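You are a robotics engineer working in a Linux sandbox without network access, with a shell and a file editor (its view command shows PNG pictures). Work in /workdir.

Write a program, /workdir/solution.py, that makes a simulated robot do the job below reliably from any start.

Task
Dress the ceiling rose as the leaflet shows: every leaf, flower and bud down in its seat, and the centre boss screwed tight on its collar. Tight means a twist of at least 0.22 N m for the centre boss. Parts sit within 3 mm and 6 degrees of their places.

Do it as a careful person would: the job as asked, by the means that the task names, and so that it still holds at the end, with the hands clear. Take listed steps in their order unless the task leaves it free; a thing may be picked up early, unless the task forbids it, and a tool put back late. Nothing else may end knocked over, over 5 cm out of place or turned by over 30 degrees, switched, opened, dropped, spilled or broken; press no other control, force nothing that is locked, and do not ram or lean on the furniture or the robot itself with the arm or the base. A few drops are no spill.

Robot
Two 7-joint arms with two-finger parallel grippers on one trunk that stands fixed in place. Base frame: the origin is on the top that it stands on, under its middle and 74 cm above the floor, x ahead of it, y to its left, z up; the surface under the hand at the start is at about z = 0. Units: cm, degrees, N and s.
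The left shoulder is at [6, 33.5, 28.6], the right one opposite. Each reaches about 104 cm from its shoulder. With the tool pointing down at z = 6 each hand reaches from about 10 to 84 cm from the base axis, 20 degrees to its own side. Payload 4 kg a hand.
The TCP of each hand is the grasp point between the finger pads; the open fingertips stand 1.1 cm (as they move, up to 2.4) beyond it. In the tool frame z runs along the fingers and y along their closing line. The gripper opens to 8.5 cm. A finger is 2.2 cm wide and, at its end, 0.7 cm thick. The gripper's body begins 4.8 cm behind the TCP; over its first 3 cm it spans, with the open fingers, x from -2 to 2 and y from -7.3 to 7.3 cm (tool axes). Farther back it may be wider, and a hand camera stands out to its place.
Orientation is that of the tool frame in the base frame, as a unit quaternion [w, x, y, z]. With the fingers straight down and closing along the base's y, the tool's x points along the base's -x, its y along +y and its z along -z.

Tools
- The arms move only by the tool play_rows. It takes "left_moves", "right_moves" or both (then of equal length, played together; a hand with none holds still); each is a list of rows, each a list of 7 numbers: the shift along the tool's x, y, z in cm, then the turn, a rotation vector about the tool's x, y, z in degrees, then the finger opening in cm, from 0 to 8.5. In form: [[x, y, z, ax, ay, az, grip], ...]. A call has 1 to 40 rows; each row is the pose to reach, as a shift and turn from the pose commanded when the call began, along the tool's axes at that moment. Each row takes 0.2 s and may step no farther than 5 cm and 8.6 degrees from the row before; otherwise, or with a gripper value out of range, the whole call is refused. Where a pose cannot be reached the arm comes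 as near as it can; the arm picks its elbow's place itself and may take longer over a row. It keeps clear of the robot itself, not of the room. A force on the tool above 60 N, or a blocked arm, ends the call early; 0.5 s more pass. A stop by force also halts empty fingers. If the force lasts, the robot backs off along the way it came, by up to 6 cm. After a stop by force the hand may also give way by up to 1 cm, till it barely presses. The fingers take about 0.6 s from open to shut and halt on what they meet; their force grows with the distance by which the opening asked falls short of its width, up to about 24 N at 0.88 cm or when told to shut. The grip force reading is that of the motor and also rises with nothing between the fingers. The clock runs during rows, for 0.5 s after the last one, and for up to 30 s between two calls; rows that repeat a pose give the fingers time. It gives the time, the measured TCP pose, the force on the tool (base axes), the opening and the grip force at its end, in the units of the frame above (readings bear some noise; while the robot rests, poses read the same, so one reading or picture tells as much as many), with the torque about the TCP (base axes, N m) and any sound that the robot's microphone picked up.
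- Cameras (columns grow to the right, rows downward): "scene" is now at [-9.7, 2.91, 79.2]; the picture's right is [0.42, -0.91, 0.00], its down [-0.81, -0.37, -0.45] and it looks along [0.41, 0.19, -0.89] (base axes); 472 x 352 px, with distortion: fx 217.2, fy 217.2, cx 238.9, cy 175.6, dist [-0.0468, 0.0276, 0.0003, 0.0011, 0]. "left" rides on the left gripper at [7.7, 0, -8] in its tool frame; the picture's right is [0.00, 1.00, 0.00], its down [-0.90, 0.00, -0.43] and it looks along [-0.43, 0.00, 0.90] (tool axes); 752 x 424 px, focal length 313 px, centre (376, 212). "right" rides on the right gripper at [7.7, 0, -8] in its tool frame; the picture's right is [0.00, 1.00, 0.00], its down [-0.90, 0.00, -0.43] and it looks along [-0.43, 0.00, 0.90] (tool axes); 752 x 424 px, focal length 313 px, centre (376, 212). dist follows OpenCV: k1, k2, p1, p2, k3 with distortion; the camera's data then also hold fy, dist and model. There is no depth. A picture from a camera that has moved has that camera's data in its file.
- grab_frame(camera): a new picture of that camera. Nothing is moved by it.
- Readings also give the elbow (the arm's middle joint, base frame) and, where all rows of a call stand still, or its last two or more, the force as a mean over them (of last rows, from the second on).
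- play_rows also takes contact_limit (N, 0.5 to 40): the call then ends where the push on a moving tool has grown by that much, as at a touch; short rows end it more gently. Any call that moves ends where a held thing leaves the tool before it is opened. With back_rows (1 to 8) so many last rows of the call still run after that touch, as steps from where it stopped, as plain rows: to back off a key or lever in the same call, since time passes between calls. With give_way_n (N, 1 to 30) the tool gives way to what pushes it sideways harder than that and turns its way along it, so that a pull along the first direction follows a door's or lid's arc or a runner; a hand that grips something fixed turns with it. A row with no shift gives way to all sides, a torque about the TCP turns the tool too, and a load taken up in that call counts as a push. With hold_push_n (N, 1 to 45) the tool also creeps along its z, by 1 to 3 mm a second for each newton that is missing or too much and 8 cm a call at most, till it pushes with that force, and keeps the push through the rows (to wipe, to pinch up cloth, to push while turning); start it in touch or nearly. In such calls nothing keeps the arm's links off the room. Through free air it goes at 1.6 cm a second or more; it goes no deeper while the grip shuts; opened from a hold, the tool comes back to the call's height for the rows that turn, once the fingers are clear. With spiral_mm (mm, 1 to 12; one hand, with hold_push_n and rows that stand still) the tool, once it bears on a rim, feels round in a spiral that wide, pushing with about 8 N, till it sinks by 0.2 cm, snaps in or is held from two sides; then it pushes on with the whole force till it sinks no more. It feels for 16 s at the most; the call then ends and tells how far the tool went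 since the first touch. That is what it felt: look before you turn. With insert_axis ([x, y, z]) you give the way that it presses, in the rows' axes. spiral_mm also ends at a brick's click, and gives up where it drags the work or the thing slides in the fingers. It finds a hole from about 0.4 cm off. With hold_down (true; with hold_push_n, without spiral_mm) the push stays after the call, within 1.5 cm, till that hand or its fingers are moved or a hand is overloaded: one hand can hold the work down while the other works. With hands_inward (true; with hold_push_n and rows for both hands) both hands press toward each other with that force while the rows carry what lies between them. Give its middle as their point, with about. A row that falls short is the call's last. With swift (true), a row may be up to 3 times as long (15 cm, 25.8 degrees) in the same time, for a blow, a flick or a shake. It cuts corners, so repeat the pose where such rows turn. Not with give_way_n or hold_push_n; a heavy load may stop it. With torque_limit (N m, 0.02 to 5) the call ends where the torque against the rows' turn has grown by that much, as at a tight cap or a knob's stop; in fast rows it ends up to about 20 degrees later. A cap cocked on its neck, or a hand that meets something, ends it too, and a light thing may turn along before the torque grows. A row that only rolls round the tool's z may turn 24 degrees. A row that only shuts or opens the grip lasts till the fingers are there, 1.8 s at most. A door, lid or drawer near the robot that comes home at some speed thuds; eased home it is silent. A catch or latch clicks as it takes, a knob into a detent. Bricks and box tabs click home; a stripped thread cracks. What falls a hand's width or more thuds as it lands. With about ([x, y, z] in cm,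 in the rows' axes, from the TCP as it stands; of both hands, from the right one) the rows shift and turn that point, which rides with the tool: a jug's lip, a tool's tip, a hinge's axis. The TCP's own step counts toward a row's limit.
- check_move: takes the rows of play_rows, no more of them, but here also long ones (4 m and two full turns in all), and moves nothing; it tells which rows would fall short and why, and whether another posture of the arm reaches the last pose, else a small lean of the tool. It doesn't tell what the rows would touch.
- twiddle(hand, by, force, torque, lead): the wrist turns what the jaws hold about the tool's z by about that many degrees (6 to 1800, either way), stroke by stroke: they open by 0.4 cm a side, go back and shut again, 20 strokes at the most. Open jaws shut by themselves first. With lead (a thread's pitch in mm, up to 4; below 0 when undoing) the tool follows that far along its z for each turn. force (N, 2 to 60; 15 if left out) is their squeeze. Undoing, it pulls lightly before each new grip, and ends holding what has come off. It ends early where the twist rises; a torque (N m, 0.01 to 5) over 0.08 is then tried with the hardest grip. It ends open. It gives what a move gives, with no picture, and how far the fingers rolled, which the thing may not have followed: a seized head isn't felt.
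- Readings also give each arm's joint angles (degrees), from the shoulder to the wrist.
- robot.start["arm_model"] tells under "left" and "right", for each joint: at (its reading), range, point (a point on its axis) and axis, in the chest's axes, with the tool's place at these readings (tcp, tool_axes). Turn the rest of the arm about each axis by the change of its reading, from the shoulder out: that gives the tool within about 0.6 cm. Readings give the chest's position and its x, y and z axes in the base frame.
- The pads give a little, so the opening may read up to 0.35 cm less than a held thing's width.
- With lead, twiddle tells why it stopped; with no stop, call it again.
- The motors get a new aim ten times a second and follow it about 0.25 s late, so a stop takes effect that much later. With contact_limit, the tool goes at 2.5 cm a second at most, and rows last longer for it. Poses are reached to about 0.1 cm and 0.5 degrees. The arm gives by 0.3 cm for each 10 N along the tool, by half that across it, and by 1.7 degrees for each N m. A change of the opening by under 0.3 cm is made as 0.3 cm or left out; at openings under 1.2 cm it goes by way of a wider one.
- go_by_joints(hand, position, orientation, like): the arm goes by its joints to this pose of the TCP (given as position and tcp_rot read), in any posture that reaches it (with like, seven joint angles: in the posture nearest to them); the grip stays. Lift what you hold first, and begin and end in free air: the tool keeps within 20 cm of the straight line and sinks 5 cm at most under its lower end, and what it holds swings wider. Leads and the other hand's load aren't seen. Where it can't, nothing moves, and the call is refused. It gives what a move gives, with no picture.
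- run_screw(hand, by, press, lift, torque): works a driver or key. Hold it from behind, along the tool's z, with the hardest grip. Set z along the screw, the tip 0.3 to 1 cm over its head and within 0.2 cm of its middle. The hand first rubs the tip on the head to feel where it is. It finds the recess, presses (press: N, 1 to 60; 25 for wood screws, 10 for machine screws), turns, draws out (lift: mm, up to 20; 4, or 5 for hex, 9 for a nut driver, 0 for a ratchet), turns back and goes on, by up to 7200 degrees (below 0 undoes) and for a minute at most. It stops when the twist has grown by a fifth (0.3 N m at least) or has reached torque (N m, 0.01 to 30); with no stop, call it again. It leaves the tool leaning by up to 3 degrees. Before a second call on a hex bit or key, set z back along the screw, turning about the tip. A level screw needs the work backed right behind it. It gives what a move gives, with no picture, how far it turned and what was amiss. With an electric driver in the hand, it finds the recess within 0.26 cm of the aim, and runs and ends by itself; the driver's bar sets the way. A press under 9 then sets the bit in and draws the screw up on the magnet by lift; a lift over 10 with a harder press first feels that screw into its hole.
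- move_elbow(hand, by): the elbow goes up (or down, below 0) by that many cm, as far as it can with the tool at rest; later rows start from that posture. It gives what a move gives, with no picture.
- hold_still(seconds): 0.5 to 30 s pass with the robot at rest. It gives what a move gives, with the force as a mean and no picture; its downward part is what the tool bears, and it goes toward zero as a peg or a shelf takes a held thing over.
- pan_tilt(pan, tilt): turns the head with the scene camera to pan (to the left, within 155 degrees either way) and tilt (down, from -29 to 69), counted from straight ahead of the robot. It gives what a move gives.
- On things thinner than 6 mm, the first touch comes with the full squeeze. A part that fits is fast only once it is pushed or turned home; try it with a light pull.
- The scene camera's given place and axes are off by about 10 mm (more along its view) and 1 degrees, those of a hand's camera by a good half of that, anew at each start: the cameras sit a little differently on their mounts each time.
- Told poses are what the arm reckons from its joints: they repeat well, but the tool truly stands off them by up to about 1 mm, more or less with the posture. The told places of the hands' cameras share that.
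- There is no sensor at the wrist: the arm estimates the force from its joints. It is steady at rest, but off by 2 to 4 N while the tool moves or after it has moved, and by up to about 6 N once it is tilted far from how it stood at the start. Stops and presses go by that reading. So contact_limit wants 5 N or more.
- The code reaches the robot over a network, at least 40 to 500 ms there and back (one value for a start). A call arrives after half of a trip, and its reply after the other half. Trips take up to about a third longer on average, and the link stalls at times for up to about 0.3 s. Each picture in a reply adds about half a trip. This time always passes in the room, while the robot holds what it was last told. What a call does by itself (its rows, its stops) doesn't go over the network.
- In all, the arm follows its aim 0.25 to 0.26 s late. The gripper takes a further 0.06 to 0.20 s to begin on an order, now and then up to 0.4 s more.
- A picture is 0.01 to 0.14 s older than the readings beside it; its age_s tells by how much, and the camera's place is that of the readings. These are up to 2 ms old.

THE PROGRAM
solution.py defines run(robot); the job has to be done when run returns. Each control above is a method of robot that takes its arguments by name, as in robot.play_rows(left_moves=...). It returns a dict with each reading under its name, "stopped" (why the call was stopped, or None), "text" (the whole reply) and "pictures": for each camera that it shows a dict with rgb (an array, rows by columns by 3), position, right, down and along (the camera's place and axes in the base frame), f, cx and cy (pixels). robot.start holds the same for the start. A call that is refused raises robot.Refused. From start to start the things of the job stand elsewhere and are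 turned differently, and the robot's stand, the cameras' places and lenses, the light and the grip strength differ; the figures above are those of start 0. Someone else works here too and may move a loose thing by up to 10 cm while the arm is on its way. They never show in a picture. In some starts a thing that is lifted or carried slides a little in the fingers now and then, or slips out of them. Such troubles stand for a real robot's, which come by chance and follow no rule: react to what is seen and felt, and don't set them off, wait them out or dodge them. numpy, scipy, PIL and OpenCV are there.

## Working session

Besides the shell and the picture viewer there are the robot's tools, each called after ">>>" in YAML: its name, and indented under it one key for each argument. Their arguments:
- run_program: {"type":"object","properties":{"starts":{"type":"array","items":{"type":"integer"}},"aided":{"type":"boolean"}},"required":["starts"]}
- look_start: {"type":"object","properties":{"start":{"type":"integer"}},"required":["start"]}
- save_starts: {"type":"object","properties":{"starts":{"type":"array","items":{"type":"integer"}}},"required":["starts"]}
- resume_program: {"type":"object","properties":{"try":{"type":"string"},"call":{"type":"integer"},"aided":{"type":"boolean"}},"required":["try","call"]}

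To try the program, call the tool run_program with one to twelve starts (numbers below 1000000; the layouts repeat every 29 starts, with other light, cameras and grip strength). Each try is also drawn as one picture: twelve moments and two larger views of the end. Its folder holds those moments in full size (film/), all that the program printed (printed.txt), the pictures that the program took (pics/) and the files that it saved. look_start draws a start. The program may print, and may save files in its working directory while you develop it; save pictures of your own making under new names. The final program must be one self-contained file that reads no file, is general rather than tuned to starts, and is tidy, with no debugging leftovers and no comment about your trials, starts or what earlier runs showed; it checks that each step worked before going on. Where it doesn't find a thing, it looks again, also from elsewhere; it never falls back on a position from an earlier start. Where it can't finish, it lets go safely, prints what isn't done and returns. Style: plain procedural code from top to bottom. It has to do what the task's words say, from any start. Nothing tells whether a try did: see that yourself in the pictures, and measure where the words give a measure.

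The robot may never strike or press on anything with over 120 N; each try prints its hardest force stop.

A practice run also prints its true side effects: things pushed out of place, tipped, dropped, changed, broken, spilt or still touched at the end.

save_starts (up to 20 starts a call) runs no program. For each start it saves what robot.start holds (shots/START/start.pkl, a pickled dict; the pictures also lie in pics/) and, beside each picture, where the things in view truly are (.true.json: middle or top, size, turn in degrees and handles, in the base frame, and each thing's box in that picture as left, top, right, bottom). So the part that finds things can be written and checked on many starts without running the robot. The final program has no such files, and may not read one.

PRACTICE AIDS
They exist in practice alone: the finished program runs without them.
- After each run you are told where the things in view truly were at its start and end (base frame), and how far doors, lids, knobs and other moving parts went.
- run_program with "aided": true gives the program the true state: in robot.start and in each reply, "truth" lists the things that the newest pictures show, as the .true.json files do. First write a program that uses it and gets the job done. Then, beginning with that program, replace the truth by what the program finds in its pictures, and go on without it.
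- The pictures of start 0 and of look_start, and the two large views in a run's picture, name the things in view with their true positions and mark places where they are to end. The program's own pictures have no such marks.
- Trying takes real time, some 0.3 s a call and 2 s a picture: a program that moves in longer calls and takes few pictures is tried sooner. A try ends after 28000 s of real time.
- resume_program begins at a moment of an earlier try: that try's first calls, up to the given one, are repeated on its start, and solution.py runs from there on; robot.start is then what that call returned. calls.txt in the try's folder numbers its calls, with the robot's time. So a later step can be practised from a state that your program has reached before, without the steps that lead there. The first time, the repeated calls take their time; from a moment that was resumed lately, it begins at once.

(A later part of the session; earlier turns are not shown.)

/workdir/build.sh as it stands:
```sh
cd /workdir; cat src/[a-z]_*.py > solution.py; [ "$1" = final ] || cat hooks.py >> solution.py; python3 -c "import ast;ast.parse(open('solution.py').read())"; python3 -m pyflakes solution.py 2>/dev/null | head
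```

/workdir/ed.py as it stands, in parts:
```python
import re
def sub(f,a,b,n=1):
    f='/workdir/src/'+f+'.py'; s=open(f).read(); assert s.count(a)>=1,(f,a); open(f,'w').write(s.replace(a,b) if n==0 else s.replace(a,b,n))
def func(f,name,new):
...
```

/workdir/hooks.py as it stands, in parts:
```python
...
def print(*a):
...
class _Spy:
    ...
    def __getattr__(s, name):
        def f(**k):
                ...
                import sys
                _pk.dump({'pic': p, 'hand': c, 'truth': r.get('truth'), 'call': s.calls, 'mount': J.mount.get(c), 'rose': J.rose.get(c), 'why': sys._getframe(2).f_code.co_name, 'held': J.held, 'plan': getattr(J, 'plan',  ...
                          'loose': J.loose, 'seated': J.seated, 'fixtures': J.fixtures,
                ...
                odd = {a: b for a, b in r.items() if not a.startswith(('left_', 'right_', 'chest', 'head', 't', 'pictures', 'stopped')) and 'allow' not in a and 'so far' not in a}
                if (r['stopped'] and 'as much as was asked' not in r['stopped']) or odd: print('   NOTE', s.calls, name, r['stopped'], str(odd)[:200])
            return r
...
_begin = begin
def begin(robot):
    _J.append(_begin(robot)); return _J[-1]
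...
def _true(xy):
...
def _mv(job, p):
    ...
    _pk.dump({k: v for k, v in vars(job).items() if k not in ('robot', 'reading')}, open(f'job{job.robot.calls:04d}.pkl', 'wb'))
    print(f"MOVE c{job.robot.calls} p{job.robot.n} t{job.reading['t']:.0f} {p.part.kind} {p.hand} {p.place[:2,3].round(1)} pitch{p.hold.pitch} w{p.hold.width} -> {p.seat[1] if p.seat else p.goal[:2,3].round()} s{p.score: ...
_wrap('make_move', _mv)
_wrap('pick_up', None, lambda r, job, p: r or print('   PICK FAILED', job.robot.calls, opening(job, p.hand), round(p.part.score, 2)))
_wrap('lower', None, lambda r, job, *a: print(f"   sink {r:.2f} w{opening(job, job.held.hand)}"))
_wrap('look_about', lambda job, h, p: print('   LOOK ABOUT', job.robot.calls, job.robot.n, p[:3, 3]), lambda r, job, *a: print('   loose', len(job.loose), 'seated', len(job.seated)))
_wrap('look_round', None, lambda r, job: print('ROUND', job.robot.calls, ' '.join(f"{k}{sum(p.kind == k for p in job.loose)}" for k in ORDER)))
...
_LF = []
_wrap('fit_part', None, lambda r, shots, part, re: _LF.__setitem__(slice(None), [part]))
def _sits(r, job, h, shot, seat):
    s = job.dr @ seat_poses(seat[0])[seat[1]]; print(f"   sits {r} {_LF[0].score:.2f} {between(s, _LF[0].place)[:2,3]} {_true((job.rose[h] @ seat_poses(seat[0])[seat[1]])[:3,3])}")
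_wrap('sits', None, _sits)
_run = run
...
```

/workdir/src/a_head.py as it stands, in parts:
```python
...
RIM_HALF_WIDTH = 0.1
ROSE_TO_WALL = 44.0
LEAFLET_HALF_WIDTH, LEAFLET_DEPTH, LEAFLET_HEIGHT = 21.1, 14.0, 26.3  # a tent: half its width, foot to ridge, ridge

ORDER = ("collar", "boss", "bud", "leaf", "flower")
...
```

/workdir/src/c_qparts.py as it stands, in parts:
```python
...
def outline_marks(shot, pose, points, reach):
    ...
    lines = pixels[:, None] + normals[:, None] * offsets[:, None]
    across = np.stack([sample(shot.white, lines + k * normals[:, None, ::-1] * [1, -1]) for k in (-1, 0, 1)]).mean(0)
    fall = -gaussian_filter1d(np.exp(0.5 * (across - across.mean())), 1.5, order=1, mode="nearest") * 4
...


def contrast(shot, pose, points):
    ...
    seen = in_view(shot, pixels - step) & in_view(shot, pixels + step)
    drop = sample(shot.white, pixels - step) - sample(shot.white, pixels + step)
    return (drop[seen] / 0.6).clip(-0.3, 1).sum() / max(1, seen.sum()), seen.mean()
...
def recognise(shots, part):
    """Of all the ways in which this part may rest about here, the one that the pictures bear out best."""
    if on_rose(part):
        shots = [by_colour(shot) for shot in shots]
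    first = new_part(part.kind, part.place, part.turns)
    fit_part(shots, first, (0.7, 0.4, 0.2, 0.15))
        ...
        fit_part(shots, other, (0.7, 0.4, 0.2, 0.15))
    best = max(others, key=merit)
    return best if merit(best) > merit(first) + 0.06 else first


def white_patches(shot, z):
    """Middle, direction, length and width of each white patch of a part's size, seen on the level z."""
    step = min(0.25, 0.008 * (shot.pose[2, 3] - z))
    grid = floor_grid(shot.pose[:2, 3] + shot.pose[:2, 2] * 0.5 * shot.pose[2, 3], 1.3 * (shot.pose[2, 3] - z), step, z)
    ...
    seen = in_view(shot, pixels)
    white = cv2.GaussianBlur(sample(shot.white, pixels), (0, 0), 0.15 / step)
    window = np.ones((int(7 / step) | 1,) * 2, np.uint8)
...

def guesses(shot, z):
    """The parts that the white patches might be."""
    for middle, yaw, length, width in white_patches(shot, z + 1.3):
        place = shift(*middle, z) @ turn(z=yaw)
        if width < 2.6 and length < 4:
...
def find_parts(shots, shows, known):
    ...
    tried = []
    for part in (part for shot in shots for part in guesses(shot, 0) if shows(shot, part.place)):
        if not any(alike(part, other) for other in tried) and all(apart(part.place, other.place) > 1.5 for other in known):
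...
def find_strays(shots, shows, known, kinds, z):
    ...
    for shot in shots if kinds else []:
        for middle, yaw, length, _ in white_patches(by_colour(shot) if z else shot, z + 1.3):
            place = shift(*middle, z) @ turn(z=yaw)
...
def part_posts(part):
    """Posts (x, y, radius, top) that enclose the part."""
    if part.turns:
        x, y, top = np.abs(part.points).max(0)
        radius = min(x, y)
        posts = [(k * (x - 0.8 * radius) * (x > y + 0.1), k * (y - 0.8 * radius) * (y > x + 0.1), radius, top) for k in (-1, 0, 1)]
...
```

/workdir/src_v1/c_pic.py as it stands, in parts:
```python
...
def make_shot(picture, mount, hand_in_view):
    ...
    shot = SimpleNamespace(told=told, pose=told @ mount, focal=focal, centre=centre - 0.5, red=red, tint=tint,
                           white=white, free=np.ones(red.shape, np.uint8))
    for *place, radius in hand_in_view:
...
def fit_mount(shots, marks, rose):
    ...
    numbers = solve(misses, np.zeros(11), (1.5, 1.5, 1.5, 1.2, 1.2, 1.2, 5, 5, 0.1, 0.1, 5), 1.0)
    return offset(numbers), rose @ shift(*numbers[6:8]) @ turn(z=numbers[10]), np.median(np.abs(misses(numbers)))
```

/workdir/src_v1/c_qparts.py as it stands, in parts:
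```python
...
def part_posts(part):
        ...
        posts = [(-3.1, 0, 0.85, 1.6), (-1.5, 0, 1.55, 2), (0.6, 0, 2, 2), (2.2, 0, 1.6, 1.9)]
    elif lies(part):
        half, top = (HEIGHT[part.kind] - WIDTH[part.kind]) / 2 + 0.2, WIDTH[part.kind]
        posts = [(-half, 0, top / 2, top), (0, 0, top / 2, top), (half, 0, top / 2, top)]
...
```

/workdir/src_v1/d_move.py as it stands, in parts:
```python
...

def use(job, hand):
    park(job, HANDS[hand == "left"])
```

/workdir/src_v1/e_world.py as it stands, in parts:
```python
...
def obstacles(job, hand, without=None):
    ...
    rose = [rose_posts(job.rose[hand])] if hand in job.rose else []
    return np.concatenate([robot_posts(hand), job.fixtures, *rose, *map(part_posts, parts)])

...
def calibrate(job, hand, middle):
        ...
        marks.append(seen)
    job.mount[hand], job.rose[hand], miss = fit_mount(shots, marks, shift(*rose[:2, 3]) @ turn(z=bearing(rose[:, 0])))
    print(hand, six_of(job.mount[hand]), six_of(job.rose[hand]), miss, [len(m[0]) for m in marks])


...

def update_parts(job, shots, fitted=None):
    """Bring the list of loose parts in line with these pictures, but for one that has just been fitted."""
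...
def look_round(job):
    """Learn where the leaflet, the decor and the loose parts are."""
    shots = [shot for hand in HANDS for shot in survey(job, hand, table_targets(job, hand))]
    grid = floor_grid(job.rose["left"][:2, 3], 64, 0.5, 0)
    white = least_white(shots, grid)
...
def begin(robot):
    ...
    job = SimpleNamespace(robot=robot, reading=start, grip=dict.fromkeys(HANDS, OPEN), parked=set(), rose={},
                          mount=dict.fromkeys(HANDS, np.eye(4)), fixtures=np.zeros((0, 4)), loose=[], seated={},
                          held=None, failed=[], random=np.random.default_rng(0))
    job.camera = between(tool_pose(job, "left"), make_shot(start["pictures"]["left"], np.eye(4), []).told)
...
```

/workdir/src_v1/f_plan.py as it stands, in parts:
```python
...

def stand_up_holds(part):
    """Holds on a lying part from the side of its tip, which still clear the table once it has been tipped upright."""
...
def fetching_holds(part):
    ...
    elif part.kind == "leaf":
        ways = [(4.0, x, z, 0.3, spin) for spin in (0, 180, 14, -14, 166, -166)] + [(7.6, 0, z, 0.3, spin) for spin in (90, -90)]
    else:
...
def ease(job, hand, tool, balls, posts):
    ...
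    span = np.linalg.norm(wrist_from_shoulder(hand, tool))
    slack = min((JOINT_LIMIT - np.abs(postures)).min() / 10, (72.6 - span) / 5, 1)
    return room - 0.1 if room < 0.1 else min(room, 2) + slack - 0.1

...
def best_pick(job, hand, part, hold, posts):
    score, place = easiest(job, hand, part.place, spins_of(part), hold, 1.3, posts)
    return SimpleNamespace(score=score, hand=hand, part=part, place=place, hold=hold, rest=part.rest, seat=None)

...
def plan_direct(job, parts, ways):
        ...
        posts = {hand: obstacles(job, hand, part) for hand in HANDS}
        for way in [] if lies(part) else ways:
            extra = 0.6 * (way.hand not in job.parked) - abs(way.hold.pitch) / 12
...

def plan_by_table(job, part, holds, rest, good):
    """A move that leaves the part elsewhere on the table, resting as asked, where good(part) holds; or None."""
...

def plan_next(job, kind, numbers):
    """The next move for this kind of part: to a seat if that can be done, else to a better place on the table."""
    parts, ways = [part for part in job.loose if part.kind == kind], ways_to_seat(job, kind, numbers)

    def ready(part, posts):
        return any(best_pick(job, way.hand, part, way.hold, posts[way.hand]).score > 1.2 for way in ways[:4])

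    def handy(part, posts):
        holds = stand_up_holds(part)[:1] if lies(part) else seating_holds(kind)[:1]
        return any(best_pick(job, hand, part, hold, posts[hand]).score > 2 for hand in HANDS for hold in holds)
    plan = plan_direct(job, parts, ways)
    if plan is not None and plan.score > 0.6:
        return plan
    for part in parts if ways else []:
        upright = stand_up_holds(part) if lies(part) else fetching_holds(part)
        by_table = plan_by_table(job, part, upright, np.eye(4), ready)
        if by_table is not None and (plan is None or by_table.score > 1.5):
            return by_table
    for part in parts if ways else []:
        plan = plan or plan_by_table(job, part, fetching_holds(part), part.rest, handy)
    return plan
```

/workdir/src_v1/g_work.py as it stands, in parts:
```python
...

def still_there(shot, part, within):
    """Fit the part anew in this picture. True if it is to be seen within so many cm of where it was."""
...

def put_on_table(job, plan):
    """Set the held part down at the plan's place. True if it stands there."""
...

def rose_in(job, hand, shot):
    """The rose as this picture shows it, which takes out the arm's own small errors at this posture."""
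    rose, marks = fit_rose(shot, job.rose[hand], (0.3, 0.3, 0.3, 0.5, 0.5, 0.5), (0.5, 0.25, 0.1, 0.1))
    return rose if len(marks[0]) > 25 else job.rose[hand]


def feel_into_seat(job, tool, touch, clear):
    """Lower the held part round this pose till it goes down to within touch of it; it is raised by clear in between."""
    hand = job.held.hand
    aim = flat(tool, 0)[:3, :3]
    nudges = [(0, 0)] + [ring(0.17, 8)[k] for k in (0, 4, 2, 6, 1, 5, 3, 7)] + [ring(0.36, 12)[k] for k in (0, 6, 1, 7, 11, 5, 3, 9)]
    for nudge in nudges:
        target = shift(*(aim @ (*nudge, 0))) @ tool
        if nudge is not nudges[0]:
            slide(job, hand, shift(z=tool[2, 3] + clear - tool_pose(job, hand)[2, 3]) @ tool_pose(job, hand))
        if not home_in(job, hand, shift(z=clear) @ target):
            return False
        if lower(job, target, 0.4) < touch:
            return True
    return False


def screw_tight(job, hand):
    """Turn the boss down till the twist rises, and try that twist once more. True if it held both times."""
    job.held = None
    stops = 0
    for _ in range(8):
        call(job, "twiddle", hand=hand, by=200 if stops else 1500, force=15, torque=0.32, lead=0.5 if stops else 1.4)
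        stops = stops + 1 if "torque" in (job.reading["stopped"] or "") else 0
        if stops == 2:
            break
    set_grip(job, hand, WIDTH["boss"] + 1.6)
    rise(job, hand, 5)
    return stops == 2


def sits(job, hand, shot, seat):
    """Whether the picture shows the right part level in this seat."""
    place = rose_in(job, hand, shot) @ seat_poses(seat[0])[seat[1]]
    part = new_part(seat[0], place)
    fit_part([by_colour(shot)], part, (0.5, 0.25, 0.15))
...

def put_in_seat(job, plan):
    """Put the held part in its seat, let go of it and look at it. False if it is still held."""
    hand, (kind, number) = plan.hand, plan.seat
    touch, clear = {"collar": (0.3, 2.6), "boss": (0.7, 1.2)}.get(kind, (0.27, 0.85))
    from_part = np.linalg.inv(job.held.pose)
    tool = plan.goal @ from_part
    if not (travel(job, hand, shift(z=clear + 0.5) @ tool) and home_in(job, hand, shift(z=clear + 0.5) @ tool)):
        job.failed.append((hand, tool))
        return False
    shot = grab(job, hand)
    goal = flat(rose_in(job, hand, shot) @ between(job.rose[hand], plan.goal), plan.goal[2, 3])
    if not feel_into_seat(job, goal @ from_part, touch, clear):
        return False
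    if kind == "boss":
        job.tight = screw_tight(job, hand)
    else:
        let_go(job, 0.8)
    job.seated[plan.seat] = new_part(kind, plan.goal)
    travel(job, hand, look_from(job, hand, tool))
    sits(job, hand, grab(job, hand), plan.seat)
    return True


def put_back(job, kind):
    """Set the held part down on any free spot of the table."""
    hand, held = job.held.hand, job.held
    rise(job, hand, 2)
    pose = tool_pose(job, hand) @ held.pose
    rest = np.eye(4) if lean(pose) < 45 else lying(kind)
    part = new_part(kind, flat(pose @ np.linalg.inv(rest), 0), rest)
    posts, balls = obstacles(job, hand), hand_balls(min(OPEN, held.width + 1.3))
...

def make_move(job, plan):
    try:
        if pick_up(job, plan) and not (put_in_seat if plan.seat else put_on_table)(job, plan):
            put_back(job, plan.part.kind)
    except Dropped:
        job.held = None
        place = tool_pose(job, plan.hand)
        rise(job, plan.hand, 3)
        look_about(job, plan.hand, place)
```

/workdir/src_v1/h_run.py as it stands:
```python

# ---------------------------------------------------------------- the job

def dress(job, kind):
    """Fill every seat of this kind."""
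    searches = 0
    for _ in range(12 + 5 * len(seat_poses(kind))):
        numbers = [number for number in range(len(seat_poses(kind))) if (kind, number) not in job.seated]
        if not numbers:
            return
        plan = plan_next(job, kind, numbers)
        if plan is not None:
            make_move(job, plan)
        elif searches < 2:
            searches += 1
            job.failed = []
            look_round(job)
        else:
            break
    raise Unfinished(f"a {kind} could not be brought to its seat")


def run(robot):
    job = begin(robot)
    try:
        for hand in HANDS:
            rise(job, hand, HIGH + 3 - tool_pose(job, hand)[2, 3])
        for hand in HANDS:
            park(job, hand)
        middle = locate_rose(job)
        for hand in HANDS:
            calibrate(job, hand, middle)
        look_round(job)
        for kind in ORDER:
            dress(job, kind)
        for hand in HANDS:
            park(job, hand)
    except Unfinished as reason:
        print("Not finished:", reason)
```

```bash
cd /workdir; cat > t.py <<'E'
from ed import *
P='c_pic'
sub(P,"white=white, free=","white=white, pale=2 * np.log(tint.clip(0.45, 0.8)), free=")
func(P,'by_colour','''
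def whiteness(shot, z):
    """The image that best tells a part at this height from its ground: on the rose, colour alone does."""
    return shot.pale if z > PLATE_TOP else shot.white
''')
P='c_qparts'
sub(P,"    across = np.stack([sample(shot.white, lines","    white = whiteness(shot, pose[2, 3])\n    across = np.stack([sample(white, lines")
sub(P,"    drop = sample(shot.white, pixels - step) - sample(shot.white, pixels + step)","    white = whiteness(shot, pose[2, 3])\n    drop = sample(white, pixels - step) - sample(white, pixels + step)")
sub(P,'''def white_patches(shot, z):
    """Middle, direction, length and width of each white patch of a part's size, seen on the level z."""
''','''def white_patches(shot, ground):
    """Middle, direction, length and width of each white patch that might be a part on ground of this height."""
    z = ground + 1.3
''')
sub(P,"cv2.GaussianBlur(sample(shot.white, pixels), (0, 0), 0.15 / step)","cv2.GaussianBlur(sample(whiteness(shot, ground), pixels), (0, 0), 0.15 / step)")
sub(P,'''def guesses(shot, z):
    """The parts that the white patches might be."""
    for middle, yaw, length, width in white_patches(shot, z + 1.3):
        place = shift(*middle, z) @ turn(z=yaw)''','''def guesses(shot):
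    """The parts that the white patches on the table might be."""
    for middle, yaw, length, width in white_patches(shot, 0):
        place = shift(*middle) @ turn(z=yaw)''')
sub(P,"guesses(shot, 0)","guesses(shot)")
sub(P,"white_patches(by_colour(shot) if z else shot, z + 1.3)","white_patches(shot, z)")
sub(P,'''    if on_rose(part):
        shots = [by_colour(shot) for shot in shots]
''','')
sub(P,'''    best = max(others, key=merit)
    return best if merit(best) > merit(first) + 0.06 else first''','''    clear = [other for other in others if other.turns == first.turns or other.score > 0.85 or first.score < 0.5]
    best = max(clear, key=merit)
    return best if merit(best) > merit(first) + 0.06 else first''')

sub('d_move','''def use(job, hand):''','''def hand_at_work(job):
    return HANDS["left" in job.parked]


def use(job, hand):''')

P='e_world'
sub(P,'[robot_posts(hand), job.fixtures,','[robot_posts(hand), job.wall, job.fixtures,')
sub(P,'''    job.mount[hand], job.rose[hand], miss = fit_mount(shots, marks, shift(*rose[:2, 3]) @ turn(z=bearing(rose[:, 0])))
    print(hand, six_of(job.mount[hand]), six_of(job.rose[hand]), miss, [len(m[0]) for m in marks])
''','''    if len(shots) < 3:
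        raise Unfinished(f"the {hand} hand's camera could not be brought over the rose")
    job.mount[hand], job.rose[hand] = fit_mount(shots, marks, flat(rose, 0))
''')
sub('c_pic',", np.median(np.abs(misses(numbers)))","")
func(P,'update_parts','''
def empty_seats(job):
    """The seats that are still to be filled, in the leaflet's order."""
    return [(kind, number) for kind in ORDER for number in range(len(seat_poses(kind))) if (kind, number) not in job.seated]


def missing(job):
    """The kinds of part of which fewer are known to lie about than there are empty seats."""
    wanted, known = [kind for kind, _ in empty_seats(job)], [part.kind for part in job.loose]
    return [kind for kind in ORDER if known.count(kind) < wanted.count(kind)]


def forget(job, part):
    job.loose = [other for other in job.loose if other is not part]


def update_parts(job, shots, fitted=None):
    """Bring the list of parts on the table in line with these pictures, but for one that has just been fitted."""
    def on_table(shot, place):
        return shows(job, shot, place)
    known = []
    for part in job.loose:
        views = [shot for shot in shots if part is not fitted and on_table(shot, part.place)
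                 and contrast(shot, part.place, part.points)[1] > 0.9]
        again = new_part(part.kind, part.place, part.turns)
        if views:
            fit_part(views, again, (0.7, 0.4, 0.2))
        if not views or again.score > 0.4:
            known.append(again if again.score > 0.8 else part)
    job.loose = find_parts(shots, on_table, known)
    job.loose = find_strays(shots, on_table, job.loose, missing(job), 0)


def look_about(job, hand, place):
    """Look at the table round this place from higher up, after a part has turned out not to be there."""
    update_parts(job, survey(job, hand, floor_grid(place[:2, 3], 12, 3, 0).reshape(-1, 3)))


def look_all_over(job):
    return [shot for hand in HANDS for shot in survey(job, hand, table_targets(job, hand))]
''')
sub(P,'''    shots = [shot for hand in HANDS for shot in survey(job, hand, table_targets(job, hand))]
    grid''','''    shots = look_all_over(job)
    grid''')
sub(P,'''def begin(robot):''','''def rose_in(job, hand, shot):
    """The rose as this picture shows it, which takes out the arm's own small errors at this posture."""
    rose, marks = fit_rose(shot, job.rose[hand], (0.3, 0.3, 0.3, 0.5, 0.5, 0.5), (0.5, 0.25, 0.1, 0.1))
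    return rose if len(marks[0]) > 25 else job.rose[hand]


def seat_miss(shot, rose, seat):
    """How far the picture shows the part to be from its place in this seat; NaN if the seat is out of view."""
    place = rose @ seat_poses(seat[0])[seat[1]]
    part = new_part(seat[0], place)
    if contrast(shot, place, part.points)[1] < 0.9:
        return np.nan
    fit_part([shot], part, (0.5, 0.25, 0.15))
    askew = abs(between(place, part.place)[1, 0]) * LEAF_LENGTH / 2
    return apart(place, part.place) + askew if part.score > 0.6 else np.inf


def look_at_rose(job):
    """Check which seats are filled, and find the parts that lie on the rose out of any seat."""
    hand = hand_at_work(job)
    shots = survey(job, hand, apply(job.rose[hand], level(ring(12, 60), FLOOR)))
    views = [(shot, rose_in(job, hand, shot)) for shot in shots]
    for seat in [*job.seated, *empty_seats(job)]:
        if seat[0] != "boss" and (seat[0] != "collar" or ("boss", 0) not in job.seated):
            miss = np.fmin.reduce([np.nan] + [seat_miss(shot, rose, seat) for shot, rose in views])
            if miss < 0.27:
                job.seated[seat] = new_part(seat[0], job.rose[hand] @ seat_poses(seat[0])[seat[1]])
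            elif miss > 0.45:
                job.seated.pop(seat, None)
    for shot, rose in views:
        disc = np.zeros_like(shot.free)
        cv2.fillConvexPoly(disc, project(shot, apply(rose, level(ring(ROSE_RADIUS - 0.2, 60), FLOOR))).astype(np.int32), 1)
        for part in job.seated.values():
            hull = outline(shot, rose @ between(job.rose[hand], part.place), part.points)
            cv2.fillConvexPoly(disc, (hull[2] + 2 * hull[1]).round().astype(np.int32), 0)
        shot.free &= disc
    job.loose = [part for part in job.loose if not on_rose(part)]
    job.loose = find_strays(shots, lambda shot, place: True, job.loose, missing(job), FLOOR + 0.2)


def begin(robot):''')
sub(P,"fixtures=np.zeros((0, 4)), loose=[], seated={},\n                          held=None,","wall=np.zeros((0, 4)), fixtures=np.zeros((0, 4)),\n                          loose=[], seated={}, held=None,")

P='f_plan'
func(P,'stand_up_holds','''
def across(part):
    """The width of a toppled part along the y of its place."""
    return LEAF_LENGTH if part.kind == "leaf" else WIDTH[part.kind]


def tipping_holds(part):
    """Holds on a toppled part that still clear the table once it has been given a quarter turn back."""
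    size = np.array([HEIGHT[part.kind], WIDTH[part.kind]])[::1 if part.turns == 1 else -1]
    holds = []
    for pitch in (32, 26, 38):
        corner = 0.25 + 1.1 * np.array([np.cos(np.radians(pitch)), np.sin(np.radians(pitch))])
        x, z = np.maximum(corner, size / 2 - 0.85)
        tool = shift(x - size[0] / 2, 0, z) @ tool_down(180, pitch) @ shift(z=-fingertip(across(part)))
        holds.append(SimpleNamespace(tool=tool, width=across(part), pitch=pitch))
    return holds
''')
sub(P,'''    if lies(part):
        ways = [(WIDTH[part.kind], z - HEIGHT[part.kind] / 2, WIDTH[part.kind] / 2, 0.4, spin) for spin in (0, 180)]''','''    if part.turns:
        x, _, z = apply(part.rest, (0, 0, z))
        ways = [(across(part), x, z, max(0.3, z - 1.35), spin) for spin in (0, 180)]''')
sub(P,'''[(4.0, x, z, 0.3, spin) for spin in (0, 180, 14, -14, 166, -166)] + [(7.6, 0, z, 0.3, spin) for spin in (90, -90)]''','''[(WIDTH["leaf"], x, z, 0.3, spin) for spin in (0, 180, 14, -14, 166, -166)]
        ways += [(LEAF_LENGTH, 0, z, 0.3, spin) for spin in (90, -90)]''')
sub(P,'''    slack = min((JOINT_LIMIT - np.abs(postures)).min() / 10, (72.6 - span) / 5, 1)
    return room - 0.1 if room < 0.1 else min(room, 2) + slack - 0.1''','''    margins = np.minimum([room - 0.1, min((JOINT_LIMIT - np.abs(postures)).min() / 6, (72.6 - span) / 2.5)], 2)
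    return margins.min() + margins.sum() / 4 if margins.min() > 0 else -1''')
sub(P,"hold=hold, rest=part.rest, seat=None)","hold=hold, turns=part.turns, seat=None)")
sub(P,"[] if lies(part) else ways","[] if part.turns else ways")
func(P,'plan_by_table','''
def put_downs(job, hand, part, turns, hold, posts):
    """The ways to set the part down in this hold, spot by spot, those first that turn the joints least."""
    tool = resting(part.kind, turns) @ between(part.rest, hold.tool)
    balls, picked = hand_balls(min(OPEN, hold.width + 1.3)), posture(hand, part.place @ hold.tool)
    for spot in free_spots(job, part):
        goals = [(goal, posture(hand, goal @ tool)) for goal in (spot @ turn(z=spin) for spin in range(0, 360, 30))]
        swings = [(np.abs((joints - picked) * [1, 1, 1, 1, 1.5, 1, 0.3]).max(), goal) for goal, joints in goals if joints is not None]
        for swing, goal in sorted(swings, key=lambda option: option[0]):
            if ease(job, hand, goal @ tool, balls, posts) > 1.2:
                yield new_part(part.kind, goal, turns)


def plan_by_table(job, part, holds, turns, good):
    """A move that leaves the part elsewhere on the table, resting as asked, where good(part) holds; or None."""
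    posts = {hand: obstacles(job, hand, part) for hand in HANDS}
    picks = [best_pick(job, hand, part, hold, posts[hand]) for hand in HANDS for hold in holds]
    picks = sorted((pick for pick in picks if pick.score > 0), key=lambda pick: abs(pick.hold.pitch) / 30 - pick.score)
    judged = []
    for plan in picks[:3] + picks[3::4][:3]:
        for there in put_downs(job, plan.hand, part, plan.place, turns, plan.hold, posts[plan.hand]):
            key = (*there.place[:2, 3].round(), is_round(there) or round(bearing(there.place[:, 0])))
            if key not in judged and good(there, posts):
                plan.goal, plan.turns = there.place, turns
                return plan
            judged.append(key)
    return None
''')
sub(P,"def put_downs(job, hand, part, turns, hold, posts):","def put_downs(job, hand, part, place, turns, hold, posts):")
sub(P,"posture(hand, part.place @ hold.tool)\n","posture(hand, place @ hold.tool)\n")
func(P,'plan_next','''
def plan_next(job, kind, numbers):
    """The next move for this kind of part: to a seat if that can be done, else to a better place on the table."""
    def handy(part, posts):
        hold = (tipping_holds(part) if part.turns else seating_holds(part.kind))[0]
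        return any(best_pick(job, hand, part, hold, posts[hand]).score > 2 for hand in HANDS)

    def ready(part, posts):
        if part.turns:
            return handy(part, posts)
        return any(best_pick(job, way.hand, part, way.hold, posts[way.hand]).score > 1.2 for way in ways[:4])
    for part in filter(on_rose, job.loose):
        plan = plan_by_table(job, part, fetching_holds(part), part.turns, handy)
        if plan is not None:
            return plan
    parts, ways = [part for part in job.loose if part.kind == kind and not on_rose(part)], ways_to_seat(job, kind, numbers)
    plan = plan_direct(job, parts, ways)
    if plan is not None and plan.score > 0.6:
        return plan
    for part in parts if ways else []:
        holds = tipping_holds(part) if part.turns else fetching_holds(part)
        by_table = plan_by_table(job, part, holds, max(0, part.turns - 1), ready)
        if by_table is not None and (plan is None or by_table.score > 1.5):
            return by_table
    for part in parts if ways else []:
        plan = plan or plan_by_table(job, part, fetching_holds(part), part.turns, handy)
    return plan
''')

P='g_work'
func(P,'look_about',''); func(P,'rose_in',''); func(P,'sits','')
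func(P,'still_there','''
def still_there(shot, part):
    again = SimpleNamespace(**vars(part))
    fit_part([shot], again, (0.7, 0.4, 0.2))
    return again.score > 0.4 and apart(again.place, part.place) < 0.5


def search_near(job, hand, place, kind):
    """Look for a part of this kind that was last known to be about this place."""
    look_about(job, hand, place)
    if kind in missing(job):
        look_at_rose(job)
''')
func(P,'pick_up','''
def take_aim(job, plan):
    """Look at the part closely. Gives it and the place to grip it by, or None if the plan no longer suits it."""
    hand, hold = plan.hand, plan.hold
    if not travel(job, hand, look_from(job, hand, plan.place @ hold.tool)):
        job.failed.append((hand, plan.place @ hold.tool))
        return None
    shot = grab(job, hand)
    part = recognise([shot], plan.part)
    forget(job, plan.part)
    if part.score < 0.5 or apart(part.place, plan.place) > 1.5:
        search_near(job, hand, plan.place, part.kind)
        return None
    job.loose.append(part)
    update_parts(job, [shot], part)
    if part.turns != plan.part.turns or not (is_round(part) or between(plan.place, part.place)[0, 0] > 0.8):
        return None
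    place = shift(*part.place[:3, 3]) @ turn(z=bearing(plan.place[:, 0])) if is_round(part) else part.place
    _, place = easiest(job, hand, place, (0, -6, 6, -12, 12) if is_round(part) else [0], hold, 1.3, obstacles(job, hand, part))
    return None if place is None else (part, place)


def pick_up(job, plan):
    """Grip the part and lift it. True if it is in the fingers."""
    hand, hold = plan.hand, plan.hold
    use(job, hand)
    set_grip(job, hand, hold.width + 1.3)
    aim = take_aim(job, plan)
    if aim is None:
        return False
    part, place = aim
    tool = place @ hold.tool
    if not home_in(job, hand, shift(z=4) @ tool):
        job.failed.append((hand, tool))
        return False
    forget(job, part)
    if not still_there(grab(job, hand), part):
        search_near(job, hand, place, part.kind)
        return False
    arrived = slide(job, hand, tool, pace=0.6, contact_limit=9)
    in_tool = between(tool_pose(job, hand), place)
    if arrived:
        set_grip(job, hand, 0)
    if not arrived or abs(opening(job, hand) - hold.width) > 0.5:
        job.failed.append((hand, tool))
        set_grip(job, hand, hold.width + 1.3)
        rise(job, hand, 5)
        search_near(job, hand, place, part.kind)
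        return False
    in_tool[1, 3] = np.linalg.inv(hold.tool)[1, 3]
    pose, later = in_tool @ part.rest, new_part(part.kind, place, plan.turns)
    job.held = SimpleNamespace(hand=hand, width=hold.width, pose=pose, balls=balls_at(pose @ np.linalg.inv(later.rest), part_balls(later)))
    rise(job, hand, 4.2)
    return True
''')
func(P,'put_on_table','''
def put_on_table(job, part):
    """Set the held part down so that it is this part. True if it has been let go there."""
    hand = job.held.hand
    tool = part.place @ part.rest @ np.linalg.inv(job.held.pose)
    if not (travel(job, hand, shift(z=4.2) @ tool) and slide(job, hand, shift(z=1.2) @ tool, contact_limit=9)
            and lower(job, tool, 0.8) < 1):
        job.failed.append((hand, tool))
        return False
    let_go(job, 1.3)
    job.loose.append(part)
    return True
''')
func(P,'feel_into_seat','''
def feel_into_seat(job, tool):
    """Lower the held part to this pose; if it stays high, feel round for the seat. True if it went in."""
    hand = job.held.hand
    if lower(job, tool, 0.4) < 0.12:
        return True
    play(job, hand, np.zeros((3, 6)), hold_push_n=6, spiral_mm=5, insert_axis=(-tool[2, :3]).tolist())
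    return "two sides" in (job.reading["stopped"] or "") and tool_pose(job, hand)[2, 3] < tool[2, 3] + 0.42


def catch_thread(job, tool):
    """Press the boss on the stud and turn it, round about this pose, till a light pull no longer lifts it."""
    hand = job.held.hand
    for nudge in [(0, 0), *ring(0.13, 6)[[0, 3, 1, 4, 2, 5]], *ring(0.27, 9)]:
        target = shift(*nudge) @ tool
        if not home_in(job, hand, shift(z=1.4) @ target):
            return False
        lower(job, target, 0)
        play(job, hand, [(0, 0, 0, 0, 0, angle) for angle in (0, 0, 10, 20, 30, 40, 50, 50)], hold_push_n=6)
        pressed = tool_pose(job, hand)
        slide(job, hand, shift(z=0.7) @ pressed, pace=0.1, contact_limit=8)
        if tool_pose(job, hand)[2, 3] < pressed[2, 3] + 0.3:
            slide(job, hand, shift(z=-0.3) @ pressed, pace=0.1, contact_limit=5)
            return True
    return False
''')
func(P,'screw_tight','''
def screw_tight(job):
    """Turn the boss down till the twist rises, and try that twist once more. If it jams early, take it off again."""
    hand, turned, stops = job.held.hand, 0, 0
    for _ in range(6):
        call(job, "twiddle", hand=hand, by=200 if stops else 1500, force=15, torque=TWIST, lead=0.5 if stops else PITCH)
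        turned += job.reading["fingers rolled"]
        stops = stops + 1 if "torque" in (job.reading["stopped"] or "") else 0
        if stops == 2:
            break
    if stops == 2 and turned > 900:
        return True
    for _ in range(4):
        call(job, "twiddle", hand=hand, by=-1800, force=30, lead=-PITCH)
        if opening(job, hand) < job.held.width + 0.2:
            return False
    let_go(job, 0.3)
    raise Unfinished("the boss went neither tight nor off again")


def true_hold(job, shot):
    """A leaf may turn between the pads: take its direction from the picture."""
    pose = tool_pose(job, job.held.hand) @ job.held.pose
    leaf = new_part("leaf", pose)
    fit_part([shot], leaf, (0.4, 0.25, 0.15))
    askew, pads = bearing(between(pose, leaf.place)[:, 0]), PINCH["leaf"][0]
    if leaf.misfit < 0.07 and abs(askew) > 1.2:
        job.held.pose = job.held.pose @ shift(pads) @ turn(z=askew) @ shift(-pads)
''')
sub('a_head','ROSE_TO_WALL = 44.0\n','ROSE_TO_WALL = 44.0\nTWIST, PITCH = 0.32, 1.4  # the twist that the boss is tightened to (N m), and its thread (mm)\n')
func(P,'put_in_seat','''
def put_in_seat(job, plan):
    """Put the held part in its seat, let go of it and look at it. False if it is still held."""
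    hand, kind = plan.hand, plan.seat[0]
    above = shift(z={"collar": 2.6, "boss": 1.4}.get(kind, 0.85))
    tool = plan.goal @ np.linalg.inv(job.held.pose)
    if not (travel(job, hand, shift(z=0.5) @ above @ tool) and home_in(job, hand, shift(z=0.5) @ above @ tool)):
        job.failed.append((hand, tool))
        return False
    shot = grab(job, hand)
    if kind == "leaf":
        true_hold(job, shot)
    goal = flat(rose_in(job, hand, shot) @ between(job.rose[hand], plan.goal), plan.goal[2, 3])
    tool = goal @ np.linalg.inv(job.held.pose)
    if not home_in(job, hand, above @ tool):
        job.failed.append((hand, tool))
        return False
    if not (catch_thread(job, tool) and screw_tight(job) if kind == "boss" else feel_into_seat(job, tool)):
        return False
    let_go(job, 0.8)
    job.seated[plan.seat] = new_part(kind, plan.goal)
    if kind != "boss":
        travel(job, hand, look_from(job, hand, tool))
        shot = grab(job, hand)
        if not seat_miss(shot, rose_in(job, hand, shot), plan.seat) < 0.27:
            rise(job, hand, 2)
            del job.seated[plan.seat]
            look_at_rose(job)
    return True
''')
func(P,'put_back','''
def put_back(job, plan):
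    """Set the held part down on a free spot of the table, resting as it did before."""
    rise(job, plan.hand, 2)
    ways = put_downs(job, plan.hand, plan.part, plan.place, plan.part.turns, plan.hold, obstacles(job, plan.hand))
    if not any(put_on_table(job, there) for _, there in zip(range(12), ways)):
        raise Unfinished(f"no place was found to set a {plan.part.kind} down")
''')
func(P,'make_move','''
def make_move(job, plan):
    try:
        if not pick_up(job, plan):
            return
        if not (put_in_seat(job, plan) if plan.seat else put_on_table(job, new_part(plan.part.kind, plan.goal, plan.turns))):
            put_back(job, plan)
    except Dropped:
        job.held = None
        place = tool_pose(job, plan.hand)
        rise(job, plan.hand, 6)
        search_near(job, plan.hand, place, plan.part.kind)
''')
open('src/h_run.py','w').write('''

# ---------------------------------------------------------------- the job

def get_ready(job):
    for hand in HANDS:
        rise(job, hand, HIGH + 3 - tool_pose(job, hand)[2, 3])
    for hand in HANDS:
        park(job, hand)
    middle = locate_rose(job)
    job.wall = wall_posts(middle)
    for hand in HANDS:
        calibrate(job, hand, middle)
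    look_round(job)


def dress(job):
    """Fill the seats in the leaflet's order, till a look at the whole rose shows none empty."""
    searches = 0
    for _ in range(90):
        if not empty_seats(job):
            look_at_rose(job)
        if not empty_seats(job):
            return
        kind = empty_seats(job)[0][0]
        plan = plan_next(job, kind, [number for other, number in empty_seats(job) if other == kind])
        if plan is not None:
            make_move(job, plan)
        elif searches < 4:
            searches += 1
            job.failed = []
            update_parts(job, look_all_over(job))
            look_at_rose(job)
        else:
            break
    raise Unfinished(f"a {kind} could not be brought to its seat")


def stand_clear(job):
    """Set down what is still held, on whatever is under it, and take both hands away."""
    held, job.held = job.held, None
    if held is not None:
        pose = tool_pose(job, held.hand)
        slide(job, held.hand, shift(z=-pose[2, 3]) @ pose, pace=0.3, contact_limit=6)
        set_grip(job, held.hand, held.width + 1.3)
        rise(job, held.hand, 6)
    for hand in HANDS:
        if hand not in job.parked and not travel(job, hand, park_pose(hand)):
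            print(f"The {hand} arm could not be taken to the side.")


def run(robot):
    job = begin(robot)
    try:
        get_ready(job)
        dress(job)
    except (Unfinished, robot.Refused) as reason:
        print(f"Not finished: {reason}. Still empty:", ", ".join(f"{kind} {number + 1}" for kind, number in empty_seats(job)))
    stand_clear(job)
''')
s=open('hooks.py').read()
s=s.replace("""_wrap('sits', None, _sits)""","""_wrap('seat_miss', None, _sits)
_wrap('look_at_rose', None, lambda r, job: print('   AT ROSE', job.robot.calls, job.robot.n, 'seated', len(job.seated), 'strays', [(p.kind, p.turns, p.place[:2, 3].round(1), round(p.score, 2)) for p in job.loose if on_rose(p)], 'missing', missing(job)))
_wrap('feel_into_seat', None, lambda r, job, t: print(f"   felt {r} {tool_pose(job, job.held.hand)[2, 3] - t[2, 3]:.2f}"))
_wrap('catch_thread', None, lambda r, job, t: print(f"   caught {r} {tool_pose(job, job.held.hand)[2, 3] - t[2, 3]:.2f}"))
_wrap('recognise', None, lambda r, shots, p: None if r.turns == p.turns and r.score > .8 and (is_round(r) or between(p.place, r.place)[0, 0] > .8) else print(f"   seen {r.kind} {p.turns}>{r.turns} {r.place[:2, 3].round(1)} {r.score:.2f} {r.misfit:.3f} {_true(r.place[:3, 3])}"))""")
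a=s.index("def _sits"); b=s.index("_wrap('seat_miss'")
s=s[:a]+'''def _sits(r, shot, rose, seat):
    import sys
    if sys._getframe(2).f_code.co_name == 'put_in_seat': print(f"   sits {r < .27} {r:.2f} {_LF[0].score:.2f} {_true((rose @ seat_poses(seat[0])[seat[1]])[:3,3])}")
'''+s[b:]
s=s.replace("""f"MOVE c{job.robot.calls} p{job.robot.n} t{job.reading['t']:.0f} {p.part.kind} ""","""f"MOVE c{job.robot.calls} p{job.robot.n} t{job.reading['t']:.0f} {p.part.kind}{p.part.turns or ''}{'>%d' % p.turns if p.part.turns else ''} """)
s=s.replace("'as much as was asked' not in r['stopped'])","'as much as was asked' not in r['stopped'] and 'two sides' not in r['stopped'])")
s=s.replace("opening(job, p.hand), round(p.part.score, 2)))","opening(job, p.hand)))")
s=s.replace("'why': sys._getframe(2).f_code.co_name,","'why': sys._getframe(2).f_code.co_name, 'wall': J.wall,")
open('hooks.py','w').write(s)
E
python3 t.py; sh build.sh; cat t3.py | head -50
```

```text
from dev import *
for R in RUNS[int(sys.argv[1]):int(sys.argv[2])]:
    job=pickle.load(open('v/job_'+R+'.pkl','rb')); print(R,job.rose['left'][:2,3].round()); T=time.time()
    for kind in ORDER:
        for _ in range(14):
            seats=[n for n in range(len(seat_poses(kind))) if (kind,n) not in job.seated]
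            if not seats: break
            t=time.time(); p=plan_next(job,kind,seats)
            if p is None: print('NO PLAN',kind,seats,[q.place[:2,3] for q in job.loose if q.kind==kind]); break
            if p.seat is None or p.hold.pitch or p.score<1.5: print(kind,p.hand[0],p.place[:2,3].round(),'p%d w%.0f'%(p.hold.pitch,p.hold.width),'#%d'%p.seat[1] if p.seat else p.goal[:2,3].round(),round(p.score,1),'%.0fs'%(time.time()-t),end='; ')
            job.loose=[q for q in job.loose if q is not p.part]; q=new_part(kind,p.goal,p.rest); job.parked={HANDS[p.hand=='left']}
            if p.seat: job.seated[p.seat]=q
            else: job.loose.append(q)
    print(round(time.time()-T))
```

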